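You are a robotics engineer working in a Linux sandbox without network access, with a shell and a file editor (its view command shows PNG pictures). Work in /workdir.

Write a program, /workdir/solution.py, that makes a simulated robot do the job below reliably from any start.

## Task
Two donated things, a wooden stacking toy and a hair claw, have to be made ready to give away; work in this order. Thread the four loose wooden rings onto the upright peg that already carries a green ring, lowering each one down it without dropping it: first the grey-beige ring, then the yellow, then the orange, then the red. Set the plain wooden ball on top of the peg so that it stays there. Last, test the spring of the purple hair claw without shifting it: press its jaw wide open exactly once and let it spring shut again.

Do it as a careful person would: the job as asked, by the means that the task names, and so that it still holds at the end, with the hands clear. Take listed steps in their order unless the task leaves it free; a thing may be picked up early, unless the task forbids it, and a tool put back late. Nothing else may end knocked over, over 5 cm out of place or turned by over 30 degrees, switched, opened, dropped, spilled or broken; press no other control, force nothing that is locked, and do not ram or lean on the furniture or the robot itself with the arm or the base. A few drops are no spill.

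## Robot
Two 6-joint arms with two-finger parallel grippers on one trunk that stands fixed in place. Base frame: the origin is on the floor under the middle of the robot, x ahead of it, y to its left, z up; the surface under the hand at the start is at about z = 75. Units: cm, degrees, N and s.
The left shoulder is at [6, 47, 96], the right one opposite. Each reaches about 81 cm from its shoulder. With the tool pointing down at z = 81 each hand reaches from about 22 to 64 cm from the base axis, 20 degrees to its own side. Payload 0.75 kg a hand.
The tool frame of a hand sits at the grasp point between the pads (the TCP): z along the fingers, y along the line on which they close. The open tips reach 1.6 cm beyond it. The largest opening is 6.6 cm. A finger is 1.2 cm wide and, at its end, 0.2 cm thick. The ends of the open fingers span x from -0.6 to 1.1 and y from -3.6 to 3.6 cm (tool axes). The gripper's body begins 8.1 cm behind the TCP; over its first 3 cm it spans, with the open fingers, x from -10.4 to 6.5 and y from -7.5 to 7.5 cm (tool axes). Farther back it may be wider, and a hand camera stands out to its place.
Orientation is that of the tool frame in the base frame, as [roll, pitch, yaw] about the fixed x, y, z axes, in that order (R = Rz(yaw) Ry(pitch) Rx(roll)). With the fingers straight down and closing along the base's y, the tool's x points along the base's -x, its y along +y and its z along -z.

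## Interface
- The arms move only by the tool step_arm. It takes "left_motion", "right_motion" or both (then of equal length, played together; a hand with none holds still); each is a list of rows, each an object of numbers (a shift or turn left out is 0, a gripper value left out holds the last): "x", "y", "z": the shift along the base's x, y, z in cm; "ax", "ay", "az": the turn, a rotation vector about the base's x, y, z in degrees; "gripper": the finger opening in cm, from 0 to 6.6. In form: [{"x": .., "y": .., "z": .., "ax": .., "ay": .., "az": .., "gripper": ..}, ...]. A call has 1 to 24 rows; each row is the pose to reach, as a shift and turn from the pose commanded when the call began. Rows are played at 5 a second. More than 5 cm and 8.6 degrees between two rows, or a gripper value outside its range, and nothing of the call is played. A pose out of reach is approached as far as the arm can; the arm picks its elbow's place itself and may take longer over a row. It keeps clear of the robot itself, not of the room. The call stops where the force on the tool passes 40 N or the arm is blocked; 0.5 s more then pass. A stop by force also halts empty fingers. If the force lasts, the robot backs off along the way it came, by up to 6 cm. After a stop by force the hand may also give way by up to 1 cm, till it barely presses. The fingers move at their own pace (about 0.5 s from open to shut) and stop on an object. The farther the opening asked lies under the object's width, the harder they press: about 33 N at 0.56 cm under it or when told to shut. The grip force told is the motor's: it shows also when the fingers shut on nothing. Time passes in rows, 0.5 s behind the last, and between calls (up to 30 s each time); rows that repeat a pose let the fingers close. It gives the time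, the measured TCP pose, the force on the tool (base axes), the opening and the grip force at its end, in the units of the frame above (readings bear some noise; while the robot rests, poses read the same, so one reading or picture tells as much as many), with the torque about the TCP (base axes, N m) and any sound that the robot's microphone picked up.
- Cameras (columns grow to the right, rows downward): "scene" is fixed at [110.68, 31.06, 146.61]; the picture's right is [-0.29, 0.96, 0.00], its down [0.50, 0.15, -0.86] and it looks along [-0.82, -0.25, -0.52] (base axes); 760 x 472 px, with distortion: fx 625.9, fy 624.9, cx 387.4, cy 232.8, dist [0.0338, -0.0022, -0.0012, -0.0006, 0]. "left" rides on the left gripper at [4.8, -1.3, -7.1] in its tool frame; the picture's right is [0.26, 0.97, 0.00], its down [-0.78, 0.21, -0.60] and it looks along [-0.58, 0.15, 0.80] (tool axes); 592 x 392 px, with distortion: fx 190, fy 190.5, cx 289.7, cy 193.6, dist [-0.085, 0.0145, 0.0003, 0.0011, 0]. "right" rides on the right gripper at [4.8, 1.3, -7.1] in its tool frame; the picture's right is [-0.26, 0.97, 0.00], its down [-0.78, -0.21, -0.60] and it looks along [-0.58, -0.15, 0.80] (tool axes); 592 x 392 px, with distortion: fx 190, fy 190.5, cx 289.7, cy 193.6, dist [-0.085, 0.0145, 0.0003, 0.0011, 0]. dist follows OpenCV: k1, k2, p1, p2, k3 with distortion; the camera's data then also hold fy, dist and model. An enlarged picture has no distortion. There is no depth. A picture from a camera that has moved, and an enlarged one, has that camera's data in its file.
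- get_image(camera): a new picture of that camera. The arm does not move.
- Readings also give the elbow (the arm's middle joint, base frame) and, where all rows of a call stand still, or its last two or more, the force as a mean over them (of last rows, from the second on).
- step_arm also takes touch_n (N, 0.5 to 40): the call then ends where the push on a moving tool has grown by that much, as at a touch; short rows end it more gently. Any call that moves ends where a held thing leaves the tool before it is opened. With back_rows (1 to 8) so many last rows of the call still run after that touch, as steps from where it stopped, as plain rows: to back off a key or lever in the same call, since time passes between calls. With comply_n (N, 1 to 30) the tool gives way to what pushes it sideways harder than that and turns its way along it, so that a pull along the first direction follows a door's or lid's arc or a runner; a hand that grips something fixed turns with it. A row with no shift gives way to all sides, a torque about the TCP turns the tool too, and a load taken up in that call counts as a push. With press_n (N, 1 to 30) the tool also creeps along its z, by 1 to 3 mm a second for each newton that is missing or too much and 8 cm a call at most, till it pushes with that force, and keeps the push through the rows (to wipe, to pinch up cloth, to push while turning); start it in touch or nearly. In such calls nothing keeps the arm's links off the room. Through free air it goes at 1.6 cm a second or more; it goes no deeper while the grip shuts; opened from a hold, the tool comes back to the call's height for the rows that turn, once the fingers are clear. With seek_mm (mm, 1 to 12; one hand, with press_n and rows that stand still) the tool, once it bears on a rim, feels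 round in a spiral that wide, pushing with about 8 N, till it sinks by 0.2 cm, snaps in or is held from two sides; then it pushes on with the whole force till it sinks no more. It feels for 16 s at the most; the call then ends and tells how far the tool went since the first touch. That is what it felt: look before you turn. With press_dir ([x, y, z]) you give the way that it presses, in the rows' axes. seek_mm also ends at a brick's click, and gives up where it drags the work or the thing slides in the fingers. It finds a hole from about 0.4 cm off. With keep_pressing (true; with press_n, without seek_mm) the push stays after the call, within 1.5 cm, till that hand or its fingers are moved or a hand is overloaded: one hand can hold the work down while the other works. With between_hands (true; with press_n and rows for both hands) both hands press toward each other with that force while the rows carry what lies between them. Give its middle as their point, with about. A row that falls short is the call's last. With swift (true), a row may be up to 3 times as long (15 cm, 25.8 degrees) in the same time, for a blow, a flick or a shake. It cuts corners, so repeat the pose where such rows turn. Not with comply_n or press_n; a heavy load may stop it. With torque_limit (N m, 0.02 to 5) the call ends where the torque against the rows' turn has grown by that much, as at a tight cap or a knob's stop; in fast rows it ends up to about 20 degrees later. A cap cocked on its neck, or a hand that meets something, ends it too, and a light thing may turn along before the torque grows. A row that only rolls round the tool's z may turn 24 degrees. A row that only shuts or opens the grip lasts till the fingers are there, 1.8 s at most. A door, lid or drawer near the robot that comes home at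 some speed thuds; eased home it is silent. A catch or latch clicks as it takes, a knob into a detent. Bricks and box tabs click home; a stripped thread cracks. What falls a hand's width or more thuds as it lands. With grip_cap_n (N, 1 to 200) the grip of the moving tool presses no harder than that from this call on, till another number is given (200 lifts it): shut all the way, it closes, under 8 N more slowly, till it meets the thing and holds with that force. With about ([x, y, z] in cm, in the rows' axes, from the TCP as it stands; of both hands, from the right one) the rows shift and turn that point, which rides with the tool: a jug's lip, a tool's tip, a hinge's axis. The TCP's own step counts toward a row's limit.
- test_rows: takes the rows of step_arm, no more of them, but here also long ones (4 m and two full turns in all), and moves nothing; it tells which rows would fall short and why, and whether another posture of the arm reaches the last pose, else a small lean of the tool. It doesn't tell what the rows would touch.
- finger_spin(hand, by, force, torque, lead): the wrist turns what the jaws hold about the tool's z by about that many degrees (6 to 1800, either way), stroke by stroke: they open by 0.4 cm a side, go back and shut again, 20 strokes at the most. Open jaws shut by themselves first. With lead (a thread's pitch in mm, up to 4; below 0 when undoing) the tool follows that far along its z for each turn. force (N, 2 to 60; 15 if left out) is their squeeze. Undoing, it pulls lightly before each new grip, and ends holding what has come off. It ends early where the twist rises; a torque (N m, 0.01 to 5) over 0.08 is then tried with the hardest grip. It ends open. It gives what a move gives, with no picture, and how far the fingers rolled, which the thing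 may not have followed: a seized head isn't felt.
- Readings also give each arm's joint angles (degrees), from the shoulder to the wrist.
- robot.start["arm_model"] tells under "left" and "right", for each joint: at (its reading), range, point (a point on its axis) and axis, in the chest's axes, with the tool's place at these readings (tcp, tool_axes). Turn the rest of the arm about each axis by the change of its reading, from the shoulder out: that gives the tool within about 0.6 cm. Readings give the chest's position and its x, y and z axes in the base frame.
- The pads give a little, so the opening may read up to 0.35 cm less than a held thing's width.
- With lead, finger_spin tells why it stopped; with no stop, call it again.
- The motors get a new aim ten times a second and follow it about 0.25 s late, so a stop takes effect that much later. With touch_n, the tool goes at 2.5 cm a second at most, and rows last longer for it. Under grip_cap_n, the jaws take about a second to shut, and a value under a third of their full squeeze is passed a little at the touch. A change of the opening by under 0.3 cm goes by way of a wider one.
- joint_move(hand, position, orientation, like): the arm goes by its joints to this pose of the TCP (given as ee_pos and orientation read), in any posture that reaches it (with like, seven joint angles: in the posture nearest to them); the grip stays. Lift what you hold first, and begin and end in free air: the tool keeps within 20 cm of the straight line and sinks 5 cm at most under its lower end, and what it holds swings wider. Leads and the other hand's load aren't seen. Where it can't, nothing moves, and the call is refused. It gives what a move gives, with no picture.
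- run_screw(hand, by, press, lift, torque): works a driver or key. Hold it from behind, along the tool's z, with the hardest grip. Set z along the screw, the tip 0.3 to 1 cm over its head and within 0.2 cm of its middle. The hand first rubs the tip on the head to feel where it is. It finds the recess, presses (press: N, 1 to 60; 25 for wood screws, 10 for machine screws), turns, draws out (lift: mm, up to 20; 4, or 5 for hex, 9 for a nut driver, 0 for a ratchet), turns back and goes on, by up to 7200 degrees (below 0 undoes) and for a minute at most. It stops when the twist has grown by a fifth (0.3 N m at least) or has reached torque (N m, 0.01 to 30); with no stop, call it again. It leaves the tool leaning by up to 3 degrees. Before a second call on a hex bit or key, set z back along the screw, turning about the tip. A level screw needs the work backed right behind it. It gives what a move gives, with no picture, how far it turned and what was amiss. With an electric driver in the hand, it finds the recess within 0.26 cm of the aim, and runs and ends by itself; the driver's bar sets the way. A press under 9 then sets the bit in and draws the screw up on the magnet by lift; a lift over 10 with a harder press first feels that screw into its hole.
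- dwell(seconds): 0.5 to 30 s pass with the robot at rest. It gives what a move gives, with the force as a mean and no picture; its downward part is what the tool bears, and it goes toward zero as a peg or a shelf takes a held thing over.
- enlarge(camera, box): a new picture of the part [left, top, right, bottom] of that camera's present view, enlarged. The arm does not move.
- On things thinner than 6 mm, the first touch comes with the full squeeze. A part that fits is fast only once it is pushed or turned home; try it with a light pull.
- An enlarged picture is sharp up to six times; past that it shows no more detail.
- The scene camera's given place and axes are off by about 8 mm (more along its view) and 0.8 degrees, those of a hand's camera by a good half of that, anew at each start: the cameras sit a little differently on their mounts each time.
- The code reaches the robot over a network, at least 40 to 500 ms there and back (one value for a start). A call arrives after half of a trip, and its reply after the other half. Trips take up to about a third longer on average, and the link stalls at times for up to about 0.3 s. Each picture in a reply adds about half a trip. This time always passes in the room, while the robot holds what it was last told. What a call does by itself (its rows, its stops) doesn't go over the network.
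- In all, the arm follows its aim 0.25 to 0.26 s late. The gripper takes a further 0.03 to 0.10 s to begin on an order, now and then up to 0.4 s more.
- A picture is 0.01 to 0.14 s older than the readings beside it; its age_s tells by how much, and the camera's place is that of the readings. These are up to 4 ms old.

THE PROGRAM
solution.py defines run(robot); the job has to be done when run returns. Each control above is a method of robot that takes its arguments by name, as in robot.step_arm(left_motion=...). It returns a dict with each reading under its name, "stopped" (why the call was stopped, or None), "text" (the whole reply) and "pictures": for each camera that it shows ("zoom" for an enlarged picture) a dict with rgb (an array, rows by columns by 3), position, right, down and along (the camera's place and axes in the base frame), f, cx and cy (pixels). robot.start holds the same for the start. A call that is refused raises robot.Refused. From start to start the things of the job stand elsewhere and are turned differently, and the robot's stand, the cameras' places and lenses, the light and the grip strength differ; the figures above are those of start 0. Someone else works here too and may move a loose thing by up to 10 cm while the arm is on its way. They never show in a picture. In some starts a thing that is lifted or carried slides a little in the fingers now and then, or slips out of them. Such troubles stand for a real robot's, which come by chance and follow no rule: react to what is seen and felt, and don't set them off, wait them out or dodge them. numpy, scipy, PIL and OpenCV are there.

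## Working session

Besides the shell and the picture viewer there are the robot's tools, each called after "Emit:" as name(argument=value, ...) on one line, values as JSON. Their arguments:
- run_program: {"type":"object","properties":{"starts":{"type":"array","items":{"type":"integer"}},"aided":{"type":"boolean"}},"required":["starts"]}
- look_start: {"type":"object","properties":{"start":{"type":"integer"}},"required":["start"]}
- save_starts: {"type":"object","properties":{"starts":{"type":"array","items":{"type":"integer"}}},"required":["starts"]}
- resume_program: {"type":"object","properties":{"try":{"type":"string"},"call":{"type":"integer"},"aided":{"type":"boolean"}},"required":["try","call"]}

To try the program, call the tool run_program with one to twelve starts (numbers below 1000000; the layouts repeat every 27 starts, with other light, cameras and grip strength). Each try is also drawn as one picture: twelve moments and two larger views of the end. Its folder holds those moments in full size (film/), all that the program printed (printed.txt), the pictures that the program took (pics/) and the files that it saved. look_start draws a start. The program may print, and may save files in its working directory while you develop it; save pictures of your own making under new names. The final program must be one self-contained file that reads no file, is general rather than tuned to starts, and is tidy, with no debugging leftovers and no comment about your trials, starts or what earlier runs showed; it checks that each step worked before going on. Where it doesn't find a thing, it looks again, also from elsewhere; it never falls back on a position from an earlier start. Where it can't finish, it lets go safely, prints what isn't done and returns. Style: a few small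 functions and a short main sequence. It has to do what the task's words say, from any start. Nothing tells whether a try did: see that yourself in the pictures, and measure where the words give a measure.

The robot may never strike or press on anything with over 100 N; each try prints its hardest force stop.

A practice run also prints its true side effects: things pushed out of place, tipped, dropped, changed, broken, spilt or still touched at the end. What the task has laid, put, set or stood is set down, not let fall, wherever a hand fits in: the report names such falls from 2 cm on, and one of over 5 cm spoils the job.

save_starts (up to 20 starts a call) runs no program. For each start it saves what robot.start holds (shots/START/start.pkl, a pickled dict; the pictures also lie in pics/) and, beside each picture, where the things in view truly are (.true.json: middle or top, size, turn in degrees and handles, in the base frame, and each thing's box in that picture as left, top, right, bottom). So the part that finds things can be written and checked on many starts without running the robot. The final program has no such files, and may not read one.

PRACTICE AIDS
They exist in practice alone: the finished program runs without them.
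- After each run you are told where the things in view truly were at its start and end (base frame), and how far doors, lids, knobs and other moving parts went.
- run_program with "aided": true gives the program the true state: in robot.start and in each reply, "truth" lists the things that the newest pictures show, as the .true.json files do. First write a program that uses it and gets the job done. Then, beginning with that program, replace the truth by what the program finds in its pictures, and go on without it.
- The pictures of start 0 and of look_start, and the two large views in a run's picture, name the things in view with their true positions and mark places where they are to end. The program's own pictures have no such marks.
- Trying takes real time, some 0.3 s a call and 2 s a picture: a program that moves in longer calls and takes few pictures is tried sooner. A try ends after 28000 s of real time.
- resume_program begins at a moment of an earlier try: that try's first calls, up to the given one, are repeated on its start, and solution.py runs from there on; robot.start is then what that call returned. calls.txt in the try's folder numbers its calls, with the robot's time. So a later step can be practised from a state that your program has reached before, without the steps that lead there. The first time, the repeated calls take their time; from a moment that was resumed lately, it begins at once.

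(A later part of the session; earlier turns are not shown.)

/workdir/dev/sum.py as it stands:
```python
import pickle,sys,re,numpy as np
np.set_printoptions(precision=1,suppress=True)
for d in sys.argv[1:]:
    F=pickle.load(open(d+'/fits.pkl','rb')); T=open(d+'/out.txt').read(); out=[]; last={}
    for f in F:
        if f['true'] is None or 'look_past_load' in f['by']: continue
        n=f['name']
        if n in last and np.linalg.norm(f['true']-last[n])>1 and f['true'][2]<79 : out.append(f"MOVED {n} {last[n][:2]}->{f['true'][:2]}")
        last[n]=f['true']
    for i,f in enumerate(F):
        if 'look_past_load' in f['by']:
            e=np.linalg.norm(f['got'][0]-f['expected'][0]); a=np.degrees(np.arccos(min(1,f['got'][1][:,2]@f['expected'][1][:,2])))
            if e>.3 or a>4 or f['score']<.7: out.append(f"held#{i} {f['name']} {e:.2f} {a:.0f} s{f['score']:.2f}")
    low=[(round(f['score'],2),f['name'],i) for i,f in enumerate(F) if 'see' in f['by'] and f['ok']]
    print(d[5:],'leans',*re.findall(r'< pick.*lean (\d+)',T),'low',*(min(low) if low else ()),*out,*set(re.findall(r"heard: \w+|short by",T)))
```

Emit:
run_program(starts=[28,30,31,32,33,34,35,36,37,38], aided=true)

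```text
start 28: the program ran to its end; ended at 390 s after 299 calls; force stops 0; side effects: none; picture: runs/024_start28/film.png
truly, at the start (base frame, cm): stacking ring middle [58.2, -15.8, 75.9], turned -144.0 degrees; stacking peg middle [34.0, -23.0, 81.3], turned -90.0 degrees; stacking ring middle [37.0, -13.0, 75.9], turned -90.0 degrees; stacking ring middle [27.7, -32.1, 75.9], turned 46.0 degrees; stacking ring middle [24.3, -22.6, 75.9], turned 22.0 degrees; wooden ball middle [52.3, -2.1, 77.2], turned 76.0 degrees; hair claw jaw middle [30.8, 0.0, 76.7], turned to -0.0 degrees (shut 0.0, open 60.0); gift box lid middle [49.9, 27.0, 83.9], turned -88.0 degrees; packing card middle [42.0, 59.0, 75.0], turned -90.0 degrees; ink pad middle [54.0, 55.0, 75.8], turned -90.0 degrees; rubber stamp middle [52.0, 65.0, 78.9], turned -90.0 degrees; gift box middle [49.9, 27.0, 79.8], turned -88.0 degrees; kitchen scale tare button middle [63.4, 51.5, 76.9], slid to -0.0 (shut 0.0, open 0.2); stacking ring middle [34.0, -23.0, 77.7], turned -90.0 degrees; kitchen scale middle [72.0, 57.0, 75.9], turned -90.0 degrees
truly, at the end (base frame, cm): stacking ring middle [33.8, -23.3, 79.6], turned -143.0 degrees; stacking peg middle [33.9, -23.1, 81.3], turned -90.0 degrees; stacking ring middle [33.8, -23.2, 81.4], turned -101.0 degrees; stacking ring middle [33.8, -23.1, 83.3], turned -49.0 degrees; stacking ring middle [33.8, -23.2, 85.1], turned -81.0 degrees; wooden ball middle [33.8, -23.2, 88.3], turned 73.0 degrees; hair claw jaw middle [30.9, 0.1, 76.7], turned to -0.0 degrees (shut 0.0, open 60.0); hair claw middle [28.4, 0.1, 77.2], turned -89.0 degrees; gift box lid middle [49.9, 27.0, 83.9], turned -88.0 degrees; stacking ring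 middle [33.9, -23.1, 77.7], turned -90.0 degrees; packing card middle [42.0, 59.0, 75.0], turned -90.0 degrees; ink pad middle [54.0, 55.0, 75.8], turned -90.0 degrees; rubber stamp middle [52.0, 65.0, 78.9], turned -90.0 degrees; gift box middle [49.9, 27.0, 79.8], turned -88.0 degrees; kitchen scale tare button middle [63.4, 51.5, 76.9], slid to -0.0 (shut 0.0, open 0.2); kitchen scale middle [72.0, 57.0, 75.9], turned -90.0 degrees
truly, parts that move: hair claw jaw turns from 0 (shut) to 60 (open) degrees: -0 at the start, -0 to 60 on the way, -0 at the end; kitchen scale tare button slides from 0 (shut) to 2 (open) mm: -0 at the start, -0 to -0 on the way, -0 at the end; rear wheels turns from 0 (shut) to 360 (open) degrees: -0 at the start, -0 to -0 on the way, -0 at the end; front wheels turns from 0 (shut) to 360 (open) degrees: -0 at the start, -0 to -0 on the way, -0 at the end

start 30: the program ran to its end; ended at 413 s after 220 calls; force stops 0; side effects: none; picture: runs/024_start30/film.png
truly, at the start (base frame, cm): stacking ring middle [59.1, -22.6, 75.9], turned -118.0 degrees; stacking peg middle [44.0, -28.0, 81.3], turned -90.0 degrees; stacking ring middle [45.9, -19.2, 75.9], turned -103.0 degrees; stacking ring middle [39.6, -38.0, 75.9], turned -126.0 degrees; stacking ring middle [34.3, -29.5, 75.9], turned 87.0 degrees; wooden ball middle [57.9, -0.5, 77.2], turned 164.0 degrees; hair claw jaw middle [40.8, -5.0, 76.7], turned to -0.0 degrees (shut 0.0, open 60.0); stacking ring middle [44.0, -28.0, 77.7], turned -90.0 degrees; packing card middle [52.0, 54.0, 75.0], turned -90.0 degrees; gift box lid middle [59.9, 22.0, 83.9], turned -88.0 degrees; rubber stamp middle [62.0, 60.0, 78.9], turned -90.0 degrees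; ink pad middle [64.0, 50.0, 75.8], turned -90.0 degrees
truly, at the end (base frame, cm): stacking ring middle [43.8, -28.1, 79.6], turned -117.0 degrees; stacking peg middle [43.9, -28.0, 81.3], turned -90.0 degrees; stacking ring middle [43.8, -28.1, 81.4], turned -11.0 degrees; stacking ring middle [43.7, -28.1, 83.3], turned 173.0 degrees; stacking ring middle [43.9, -28.0, 85.1], turned 135.0 degrees; wooden ball middle [43.9, -28.1, 88.3], turned 131.0 degrees; hair claw jaw middle [41.0, -4.9, 76.7], turned to -0.0 degrees (shut 0.0, open 60.0); hair claw middle [38.6, -4.9, 77.2], turned -89.0 degrees; stacking ring middle [43.9, -28.0, 77.7], turned -90.0 degrees; gift box lid middle [59.9, 22.0, 83.9], turned -88.0 degrees; gift box middle [59.9, 22.0, 79.8], turned -88.0 degrees; packing card middle [52.0, 54.0, 75.0], turned -90.0 degrees; rubber stamp middle [62.0, 60.0, 78.9], turned -90.0 degrees; ink pad middle [64.0, 50.0, 75.8], turned -90.0 degrees; song book middle [61.1, -38.0, 75.6], turned -102.0 degrees
truly, parts that move: hair claw jaw turns from 0 (shut) to 60 (open) degrees: -0 at the start, -0 to 60 on the way, -0 at the end; rear wheels turns from 0 (shut) to 360 (open) degrees: -0 at the start, -0 to -0 on the way, -0 at the end; front wheels turns from 0 (shut) to 360 (open) degrees: -0 at the start, -0 to -0 on the way, -0 at the end

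start 31: the program ran to its end; ended at 337 s after 206 calls; force stops 0; side effects: none; picture: runs/024_start31/film.png
truly, at the start (base frame, cm): stacking ring middle [50.4, -15.5, 75.9], turned -153.0 degrees; stacking peg middle [38.5, -22.2, 81.3], turned 140.0 degrees; stacking ring middle [40.7, -11.5, 75.9], turned -120.0 degrees; stacking ring middle [39.1, -32.4, 75.9], turned 96.0 degrees; stacking ring middle [28.3, -19.9, 75.9], turned -91.0 degrees; wooden ball middle [59.2, -17.6, 77.2], turned 94.0 degrees; hair claw jaw middle [35.8, 0.0, 76.7], turned to -0.0 degrees (shut 0.0, open 60.0); nail polish bottle cap middle [53.1, -56.7, 79.5], turned -90.0 degrees; nail polish bottle cap middle [52.5, -59.7, 79.5], turned -90.0 degrees; gift box lid middle [54.9, 27.0, 83.9], turned -88.0 degrees; nail polish bottle cap middle [50.1, -61.8, 79.5], turned -90.0 degrees; nail polish bottle cap middle [47.7, -63.9, 79.5], turned -90.0 degrees; nail polish bottle cap middle [57.3, -55.5, 79.5], turned -90.0 degrees; nail polish bottle cap middle [55.8, -58.2, 79.5], turned -90.0 degrees; packing card middle [47.0, 59.0, 75.0], turned -90.0 degrees; nail polish bottle middle [53.1, -56.7, 78.6], turned -90.0 degrees
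truly, at the end (base frame, cm): stacking ring middle [38.3, -22.3, 79.6], turned -121.0 degrees; stacking peg middle [38.5, -22.3, 81.3], turned 139.0 degrees; stacking ring middle [38.4, -22.4, 81.4], turned -129.0 degrees; stacking ring middle [38.4, -22.3, 83.3], turned 39.0 degrees; stacking ring middle [38.4, -22.3, 85.1], turned -33.0 degrees; wooden ball middle [38.4, -22.4, 88.3], turned 103.0 degrees; hair claw jaw middle [36.0, -0.2, 76.7], turned to -0.0 degrees (shut 0.0, open 60.0); hair claw middle [33.5, -0.2, 77.2], turned -88.0 degrees; stacking ring middle [38.5, -22.3, 77.7], turned 139.0 degrees; gift box lid middle [54.9, 27.0, 83.9], turned -88.0 degrees; packing card middle [47.0, 59.0, 75.0], turned -90.0 degrees; gift box middle [54.9, 27.0, 79.8], turned -88.0 degrees; ink pad middle [59.0, 55.0, 75.8], turned -90.0 degrees; rubber stamp middle [57.0, 65.0, 78.9], turned -90.0 degrees; kitchen scale tare button middle [68.4, 51.5, 76.9], slid to -0.0 (shut 0.0, open 0.2); song book middle [56.1, -33.0, 75.6], turned -102.0 degrees
truly, parts that move: hair claw jaw turns from 0 (shut) to 60 (open) degrees: -0 at the start, -0 to 60 on the way, -0 at the end; kitchen scale tare button slides from 0 (shut) to 2 (open) mm: -0 at the start, -0 to -0 on the way, -0 at the end; rear wheels turns from 0 (shut) to 360 (open) degrees: -0 at the start, -0 to -0 on the way, -0 at the end; front wheels turns from 0 (shut) to 360 (open) degrees: -0 at the start, -0 to -0 on the way, -0 at the end

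start 32: the program ran to its end; ended at 398 s after 213 calls; force stops 0; side effects: none; picture: runs/024_start32/film.png
truly, at the start (base frame, cm): stacking ring middle [51.2, -21.7, 75.9], turned 96.0 degrees; stacking peg middle [39.8, -26.6, 81.3], turned -175.0 degrees; stacking ring middle [42.0, -18.0, 75.9], turned -90.0 degrees; stacking ring middle [35.5, -36.5, 75.9], turned -63.0 degrees; stacking ring middle [30.5, -27.7, 75.9], turned 126.0 degrees; wooden ball middle [55.4, -3.7, 77.2], turned 147.0 degrees; hair claw jaw middle [35.8, -5.0, 76.7], turned to -0.0 degrees (shut 0.0, open 60.0); packing card middle [47.0, 54.0, 75.0], turned -90.0 degrees; stacking ring middle [39.8, -26.6, 77.7], turned -175.0 degrees; gift box lid middle [54.9, 22.0, 83.9], turned -88.0 degrees; ink pad middle [59.0, 50.0, 75.8], turned -90.0 degrees; rubber stamp middle [57.0, 60.0, 78.9], turned -90.0 degrees; gift box middle [54.9, 22.0, 79.8], turned -88.0 degrees; kitchen scale tare button middle [68.4, 46.5, 76.9], slid to -0.0 (shut 0.0, open 0.2)
truly, at the end (base frame, cm): stacking ring middle [40.0, -26.6, 79.6], turned 129.0 degrees; stacking peg middle [39.8, -26.6, 81.3], turned -176.0 degrees; stacking ring middle [39.9, -26.6, 81.4], turned 13.0 degrees; stacking ring middle [40.0, -26.5, 83.3], turned -143.0 degrees; wooden ball middle [40.0, -26.6, 88.3], turned 138.0 degrees; hair claw jaw middle [36.0, -4.9, 76.7], turned to -0.0 degrees (shut 0.0, open 60.0); hair claw middle [33.6, -4.9, 77.2], turned -91.0 degrees; stacking ring middle [39.9, -26.6, 77.7], turned -176.0 degrees; gift box lid middle [54.9, 22.0, 83.9], turned -88.0 degrees; packing card middle [47.0, 54.0, 75.0], turned -90.0 degrees; gift box middle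 [54.9, 22.0, 79.8], turned -88.0 degrees; ink pad middle [59.0, 50.0, 75.8], turned -90.0 degrees; rubber stamp middle [57.0, 60.0, 78.9], turned -90.0 degrees; song book middle [56.1, -38.0, 75.6], turned -102.0 degrees; kitchen scale tare button middle [68.4, 46.5, 76.9], slid to -0.0 (shut 0.0, open 0.2)
truly, parts that move: hair claw jaw turns from 0 (shut) to 60 (open) degrees: -0 at the start, -0 to 60 on the way, -0 at the end; kitchen scale tare button slides from 0 (shut) to 2 (open) mm: -0 at the start, -0 to -0 on the way, -0 at the end; rear wheels turns from 0 (shut) to 360 (open) degrees: -0 at the start, -0 to -0 on the way, -0 at the end; front wheels turns from 0 (shut) to 360 (open) degrees: -0 at the start, -0 to -0 on the way, -0 at the end

start 33: the program ran to its end; ended at 426 s after 257 calls; force stops 0; side effects: none; picture: runs/024_start33/film.png
truly, at the start (base frame, cm): stacking ring middle [60.0, -14.6, 75.9], turned 13.0 degrees; stacking peg middle [38.0, -22.2, 81.3], turned 126.0 degrees; stacking ring middle [42.0, -13.0, 75.9], turned -90.0 degrees; stacking ring middle [36.3, -32.0, 75.9], turned 4.0 degrees; stacking ring middle [26.9, -22.1, 75.9], turned -111.0 degrees; wooden ball middle [44.6, 1.8, 77.2], turned -128.0 degrees; hair claw jaw middle [35.8, 0.0, 76.7], turned to -0.0 degrees (shut 0.0, open 60.0); hair claw middle [33.4, 0.0, 77.2], turned -90.0 degrees; stacking ring middle [38.0, -22.2, 77.7], turned 126.0 degrees; gift box lid middle [54.9, 27.0, 83.9], turned -88.0 degrees
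truly, at the end (base frame, cm): stacking ring middle [37.8, -22.6, 79.6], turned 21.0 degrees; stacking peg middle [37.9, -22.4, 81.3], turned 126.0 degrees; stacking ring middle [37.8, -22.5, 81.4], turned 16.0 degrees; stacking ring middle [37.9, -22.6, 83.3], turned -66.0 degrees; stacking ring middle [37.9, -22.6, 85.1], turned 146.0 degrees; wooden ball middle [37.8, -22.5, 88.3], turned -143.0 degrees; hair claw jaw middle [35.9, 0.1, 76.7], turned to -0.0 degrees (shut 0.0, open 60.0); hair claw middle [33.5, 0.1, 77.2], turned -90.0 degrees; stacking ring middle [37.9, -22.4, 77.7], turned 126.0 degrees; gift box lid middle [54.9, 27.0, 83.9], turned -88.0 degrees; packing card middle [47.0, 59.0, 75.0], turned -90.0 degrees; gift box middle [54.9, 27.0, 79.8], turned -88.0 degrees; ink pad middle [59.0, 55.0, 75.8], turned -90.0 degrees; rubber stamp middle [57.0, 65.0, 78.9], turned -90.0 degrees; song book middle [56.1, -33.0, 75.6], turned -102.0 degrees; kitchen scale tare button middle [68.4, 51.5, 76.9], slid to -0.0 (shut 0.0, open 0.2)
truly, parts that move: hair claw jaw turns from 0 (shut) to 60 (open) degrees: -0 at the start, -0 to 60 on the way, -0 at the end; kitchen scale tare button slides from 0 (shut) to 2 (open) mm: -0 at the start, -0 to -0 on the way, -0 at the end; rear wheels turns from 0 (shut) to 360 (open) degrees: -0 at the start, -0 to -0 on the way, -0 at the end; front wheels turns from 0 (shut) to 360 (open) degrees: -0 at the start, -0 to -0 on the way, -0 at the end
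Trying again: the hand is held back.

start 34: the program ran to its end; ended at 433 s after 238 calls; force stops 0; side effects: none; picture: runs/024_start34/film.png
truly, at the start (base frame, cm): stacking ring middle [50.8, -15.9, 75.9], turned 6.0 degrees; stacking peg middle [36.4, -23.7, 81.3], turned -145.0 degrees; stacking ring middle [38.5, -10.5, 75.9], turned -88.0 degrees; stacking ring middle [34.6, -34.4, 75.9], turned -120.0 degrees; stacking ring middle [23.8, -20.4, 75.9], turned 154.0 degrees; wooden ball middle [38.5, -2.6, 77.2], turned -60.0 degrees; hair claw jaw middle [30.8, 0.0, 76.7], turned to -0.0 degrees (shut 0.0, open 60.0); gift box lid middle [49.9, 27.0, 83.9], turned -88.0 degrees; stacking ring middle [36.4, -23.7, 77.7], turned -145.0 degrees; packing card middle [42.0, 59.0, 75.0], turned -90.0 degrees; ink pad middle [54.0, 55.0, 75.8], turned -90.0 degrees; rubber stamp middle [52.0, 65.0, 78.9], turned -90.0 degrees; song book middle [51.1, -33.0, 75.6], turned -102.0 degrees; gift box middle [49.9, 27.0, 79.8], turned -88.0 degrees; nail polish bottle cap middle [48.1, -56.7, 79.5], turned -90.0 degrees; kitchen scale tare button middle [63.4, 51.5, 76.9], slid to -0.0 (shut 0.0, open 0.2)
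truly, at the end (base frame, cm): stacking ring middle [36.1, -23.8, 79.6], turned 29.0 degrees; stacking peg middle [36.3, -23.7, 81.3], turned -145.0 degrees; stacking ring middle [36.1, -23.6, 81.4], turned -50.0 degrees; stacking ring middle [36.1, -23.6, 83.3], turned 176.0 degrees; stacking ring middle [36.3, -23.7, 85.1], turned 54.0 degrees; wooden ball middle [36.2, -23.7, 88.3], turned -155.0 degrees; hair claw jaw middle [31.1, 0.1, 76.7], turned to -0.0 degrees (shut 0.0, open 60.0); hair claw middle [28.7, 0.0, 77.2], turned -90.0 degrees; stacking ring middle [36.2, -23.7, 77.7], turned -145.0 degrees; gift box lid middle [49.9, 27.0, 83.9], turned -88.0 degrees; packing card middle [42.0, 59.0, 75.0], turned -90.0 degrees; ink pad middle [54.0, 55.0, 75.8], turned -90.0 degrees; rubber stamp middle [52.0, 65.0, 78.9], turned -90.0 degrees; gift box middle [49.9, 27.0, 79.8], turned -88.0 degrees; kitchen scale tare button middle [63.4, 51.5, 76.9], slid to -0.0 (shut 0.0, open 0.2); song book middle [51.1, -33.0, 75.6], turned -102.0 degrees
truly, parts that move: hair claw jaw turns from 0 (shut) to 60 (open) degrees: -0 at the start, -0 to 60 on the way, -0 at the end; kitchen scale tare button slides from 0 (shut) to 2 (open) mm: -0 at the start, -0 to -0 on the way, -0 at the end; rear wheels turns from 0 (shut) to 360 (open) degrees: -0 at the start, -0 to -0 on the way, -0 at the end; front wheels turns from 0 (shut) to 360 (open) degrees: -0 at the start, -0 to -0 on the way, -0 at the end

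start 35: the program ran to its end; ended at 403 s after 261 calls; force stops 0; side effects: none; picture: runs/024_start35/film.png
truly, at the start (base frame, cm): stacking ring middle [49.9, -15.9, 75.9], turned -171.0 degrees; stacking peg middle [34.4, -24.5, 81.3], turned 165.0 degrees; stacking ring middle [39.6, -10.9, 75.9], turned -29.0 degrees; stacking ring middle [37.1, -33.4, 75.9], turned -178.0 degrees; stacking ring middle [25.1, -20.8, 75.9], turned 15.0 degrees; wooden ball middle [47.9, 3.8, 77.2], turned 20.0 degrees; hair claw jaw middle [30.8, 0.0, 76.7], turned to -0.0 degrees (shut 0.0, open 60.0); gift box lid middle [49.9, 27.0, 83.9], turned -88.0 degrees; stacking ring middle [34.4, -24.5, 77.7], turned 165.0 degrees; packing card middle [42.0, 59.0, 75.0], turned -90.0 degrees; ink pad middle [54.0, 55.0, 75.8], turned -90.0 degrees; rubber stamp middle [52.0, 65.0, 78.9], turned -90.0 degrees; song book middle [51.1, -33.0, 75.6], turned -102.0 degrees; gift box middle [49.9, 27.0, 79.8], turned -88.0 degrees; nail polish bottle cap middle [48.1, -56.7, 79.5], turned -90.0 degrees; kitchen scale tare button middle [63.4, 51.5, 76.9], slid to -0.0 (shut 0.0, open 0.2)
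truly, at the end (base frame, cm): stacking ring middle [34.3, -24.7, 79.6], turned 172.0 degrees; stacking peg middle [34.4, -24.5, 81.3], turned 165.0 degrees; stacking ring middle [34.2, -24.6, 81.4], turned 2.0 degrees; stacking ring middle [34.2, -24.5, 83.3], turned 126.0 degrees; stacking ring middle [34.2, -24.5, 85.1], turned -71.0 degrees; wooden ball middle [34.2, -24.5, 88.3], turned 7.0 degrees; hair claw jaw middle [31.0, 0.0, 76.7], turned to -0.0 degrees (shut 0.0, open 60.0); hair claw middle [28.5, 0.0, 77.2], turned -90.0 degrees; stacking ring middle [34.4, -24.5, 77.7], turned 165.0 degrees; gift box lid middle [49.9, 27.0, 83.9], turned -88.0 degrees; gift box middle [49.9, 27.0, 79.8], turned -88.0 degrees; packing card middle [42.0, 59.0, 75.0], turned -90.0 degrees; ink pad middle [54.0, 55.0, 75.8], turned -90.0 degrees; rubber stamp middle [52.0, 65.0, 78.9], turned -90.0 degrees; kitchen scale tare button middle [63.4, 51.5, 76.9], slid to -0.0 (shut 0.0, open 0.2); song book middle [51.1, -33.0, 75.6], turned -102.0 degrees
truly, parts that move: hair claw jaw turns from 0 (shut) to 60 (open) degrees: -0 at the start, -0 to 60 on the way, -0 at the end; kitchen scale tare button slides from 0 (shut) to 2 (open) mm: -0 at the start, -0 to -0 on the way, -0 at the end; rear wheels turns from 0 (shut) to 360 (open) degrees: -0 at the start, -0 to -0 on the way, -0 at the end; front wheels turns from 0 (shut) to 360 (open) degrees: -0 at the start, -0 to -0 on the way, -0 at the end

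start 36: the program ran to its end; ended at 401 s after 226 calls; force stops 0; side effects: none; picture: runs/024_start36/film.png
truly, at the start (base frame, cm): stacking ring middle [60.2, -18.1, 75.9], turned -148.0 degrees; stacking peg middle [39.0, -24.8, 81.3], turned -40.0 degrees; stacking ring middle [42.0, -13.0, 75.9], turned -90.0 degrees; stacking ring middle [37.1, -36.3, 75.9], turned 164.0 degrees; stacking ring middle [28.7, -26.9, 75.9], turned 171.0 degrees; wooden ball middle [54.6, -5.3, 77.2], turned 89.0 degrees; hair claw jaw middle [35.8, 0.0, 76.7], turned to -0.0 degrees (shut 0.0, open 60.0); gift box lid middle [54.9, 27.0, 83.9], turned -88.0 degrees; packing card middle [47.0, 59.0, 75.0], turned -90.0 degrees; ink pad middle [59.0, 55.0, 75.8], turned -90.0 degrees; gift box middle [54.9, 27.0, 79.8], turned -88.0 degrees; rubber stamp middle [57.0, 65.0, 78.9], turned -90.0 degrees; kitchen scale tare button middle [68.4, 51.5, 76.9], slid to -0.0 (shut 0.0, open 0.2); stacking ring middle [39.0, -24.8, 77.7], turned -40.0 degrees
truly, at the end (base frame, cm): stacking ring middle [38.9, -24.9, 79.6], turned -141.0 degrees; stacking peg middle [39.0, -24.8, 81.3], turned -41.0 degrees; stacking ring middle [38.7, -24.8, 81.4], turned -7.0 degrees; stacking ring middle [38.9, -24.9, 83.3], turned 81.0 degrees; stacking ring middle [38.8, -25.0, 85.1], turned -112.0 degrees; wooden ball middle [38.9, -24.9, 88.3], turned 82.0 degrees; hair claw jaw middle [36.0, 0.2, 76.7], turned to -0.0 degrees (shut 0.0, open 60.0); hair claw middle [33.6, 0.2, 77.2], turned -90.0 degrees; stacking ring middle [39.0, -24.8, 77.7], turned -41.0 degrees; gift box lid middle [54.9, 27.0, 83.9], turned -88.0 degrees; packing card middle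 [47.0, 59.0, 75.0], turned -90.0 degrees; ink pad middle [59.0, 55.0, 75.8], turned -90.0 degrees; gift box middle [54.9, 27.0, 79.8], turned -88.0 degrees; rubber stamp middle [57.0, 65.0, 78.9], turned -90.0 degrees; kitchen scale tare button middle [68.4, 51.5, 76.9], slid to -0.0 (shut 0.0, open 0.2); song book middle [56.1, -33.0, 75.6], turned -102.0 degrees
truly, parts that move: hair claw jaw turns from 0 (shut) to 60 (open) degrees: -0 at the start, -0 to 60 on the way, -0 at the end; kitchen scale tare button slides from 0 (shut) to 2 (open) mm: -0 at the start, -0 to -0 on the way, -0 at the end; rear wheels turns from 0 (shut) to 360 (open) degrees: -0 at the start, -0 to -0 on the way, -0 at the end; front wheels turns from 0 (shut) to 360 (open) degrees: -0 at the start, -0 to -0 on the way, -0 at the end
Trying again: the orange ring is not where it was.

start 37: the program ran to its end; ended at 421 s after 242 calls; force stops 0; side effects: none; picture: runs/024_start37/film.png
truly, at the start (base frame, cm): stacking ring middle [53.7, -22.8, 75.9], turned 74.0 degrees; stacking peg middle [34.0, -28.0, 81.3], turned -90.0 degrees; stacking ring middle [37.5, -18.7, 75.9], turned 33.0 degrees; stacking ring middle [32.9, -36.9, 75.9], turned 100.0 degrees; stacking ring middle [24.1, -30.7, 75.9], turned 105.0 degrees; wooden ball middle [56.4, -7.6, 77.2], turned 89.0 degrees; hair claw jaw middle [30.8, -5.0, 76.7], turned to -0.0 degrees (shut 0.0, open 60.0); packing card middle [42.0, 54.0, 75.0], turned -90.0 degrees; ink pad middle [54.0, 50.0, 75.8], turned -90.0 degrees; rubber stamp middle [52.0, 60.0, 78.9], turned -90.0 degrees; gift box lid middle [49.9, 22.0, 83.9], turned -88.0 degrees; kitchen scale tare button middle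 [63.4, 46.5, 76.9], slid to -0.0 (shut 0.0, open 0.2); gift box middle [49.9, 22.0, 79.8], turned -88.0 degrees; stacking ring middle [34.0, -28.0, 77.7], turned -90.0 degrees; kitchen scale middle [72.0, 52.0, 75.9], turned -90.0 degrees; song book middle [51.1, -38.0, 75.6], turned -102.0 degrees
truly, at the end (base frame, cm): stacking ring middle [33.8, -28.2, 79.6], turned 64.0 degrees; stacking peg middle [33.9, -28.1, 81.3], turned -90.0 degrees; stacking ring middle [33.8, -28.2, 81.4], turned 139.0 degrees; stacking ring middle [33.9, -28.2, 83.3], turned 35.0 degrees; stacking ring middle [33.8, -28.2, 85.1], turned 50.0 degrees; wooden ball middle [33.9, -28.2, 88.3], turned 85.0 degrees; hair claw jaw middle [30.8, -5.0, 76.7], turned to -0.0 degrees (shut 0.0, open 60.0); hair claw middle [28.3, -5.0, 77.2], turned -90.0 degrees; packing card middle [42.0, 54.0, 75.0], turned -90.0 degrees; stacking ring middle [33.9, -28.1, 77.7], turned -90.0 degrees; ink pad middle [54.0, 50.0, 75.8], turned -90.0 degrees; rubber stamp middle [52.0, 60.0, 78.9], turned -90.0 degrees; gift box lid middle [49.9, 22.0, 83.9], turned -88.0 degrees; kitchen scale tare button middle [63.4, 46.5, 76.9], slid to -0.0 (shut 0.0, open 0.2); gift box middle [49.9, 22.0, 79.8], turned -88.0 degrees; kitchen scale middle [72.0, 52.0, 75.9], turned -90.0 degrees
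truly, parts that move: hair claw jaw turns from 0 (shut) to 60 (open) degrees: -0 at the start, -0 to 60 on the way, -0 at the end; kitchen scale tare button slides from 0 (shut) to 2 (open) mm: -0 at the start, -0 to -0 on the way, -0 at the end; rear wheels turns from 0 (shut) to 360 (open) degrees: -0 at the start, -0 to -0 on the way, -0 at the end; front wheels turns from 0 (shut) to 360 (open) degrees: -0 at the start, -0 to -0 on the way, -0 at the end
Trying again: the red ring is not where it was.

start 38: the program ran to its end; ended at 405 s after 216 calls; force stops 0; side effects: none; picture: runs/024_start38/film.png
truly, at the start (base frame, cm): stacking ring middle [51.6, -16.8, 75.9], turned -53.0 degrees; stacking peg middle [39.0, -23.0, 81.3], turned -90.0 degrees; stacking ring middle [41.2, -14.8, 75.9], turned -91.0 degrees; stacking ring middle [38.5, -34.4, 75.9], turned -24.0 degrees; stacking ring middle [31.1, -24.4, 75.9], turned 178.0 degrees; wooden ball middle [43.1, 4.1, 77.2], turned -176.0 degrees; hair claw jaw middle [35.8, 0.0, 76.7], turned to -0.0 degrees (shut 0.0, open 60.0); stacking ring middle [39.0, -23.0, 77.7], turned -90.0 degrees; gift box lid middle [54.9, 27.0, 83.9], turned -88.0 degrees; packing card middle [47.0, 59.0, 75.0], turned -90.0 degrees; ink pad middle [59.0, 55.0, 75.8], turned -90.0 degrees; gift box middle [54.9, 27.0, 79.8], turned -88.0 degrees; rubber stamp middle [57.0, 65.0, 78.9], turned -90.0 degrees; song book middle [56.1, -33.0, 75.6], turned -102.0 degrees; nail polish bottle cap middle [53.1, -56.7, 79.5], turned -90.0 degrees; nail polish bottle cap middle [52.5, -59.7, 79.5], turned -90.0 degrees
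truly, at the end (base frame, cm): wooden ball middle [39.1, -23.1, 88.3], turned 176.0 degrees; hair claw jaw middle [35.9, 0.1, 76.7], turned to -0.0 degrees (shut 0.0, open 60.0); hair claw middle [33.4, 0.1, 77.2], turned -91.0 degrees; gift box lid middle [54.9, 27.0, 83.9], turned -88.0 degrees; packing card middle [47.0, 59.0, 75.0], turned -90.0 degrees; gift box middle [54.9, 27.0, 79.8], turned -88.0 degrees; ink pad middle [59.0, 55.0, 75.8], turned -90.0 degrees; rubber stamp middle [57.0, 65.0, 78.9], turned -90.0 degrees; kitchen scale tare button middle [68.4, 51.5, 76.9], slid to -0.0 (shut 0.0, open 0.2); song book middle [56.1, -33.0, 75.6], turned -102.0 degrees
truly, parts that move: hair claw jaw turns from 0 (shut) to 60 (open) degrees: -0 at the start, -0 to 60 on the way, -0 at the end; rear wheels turns from 0 (shut) to 360 (open) degrees: -0 at the start, -0 to -0 on the way, -0 at the end; front wheels turns from 0 (shut) to 360 (open) degrees: -0 at the start, -0 to -0 on the way, -0 at the end; kitchen scale tare button slides from 0 (shut) to 2 (open) mm: -0 at the start, -0 to -0 on the way, -0 at the end
```

```bash
cd /workdir; python3 dev/sum.py runs/024*
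```

```text
024_start28 leans 24 9 25 10 30 low 0.8 peg 7 heard: thud short by
024_start30 leans 20 20 20 20 40 low 0.86 peg 122 heard: thud
024_start31 leans 20 14 20 20 25 low 0.82 peg 7 heard: thud
024_start32 leans 20 20 20 25 30 low 0.87 peg 97 heard: thud
024_start33 leans 24 20 20 10 25 low 0.82 peg 103 heard: thud short by
024_start34 leans 20 20 20 20 20 low 0.82 peg 145 heard: thud short by
024_start35 leans 20 19 20 5 30 low 0.79 peg 92 heard: thud short by
024_start36 leans 25 20 20 20 25 low 0.84 peg 159 MOVED orange [ 37.1 -36.3]->[ 29.4 -33.1] heard: thud
024_start37 leans 20 20 20 25 30 low 0.85 peg 92 MOVED red [ 24.1 -30.7]->[ 30.5 -34.2] heard: thud short by
024_start38 leans 20 20 20 25 25 low 0.84 peg 155 heard: thud
```

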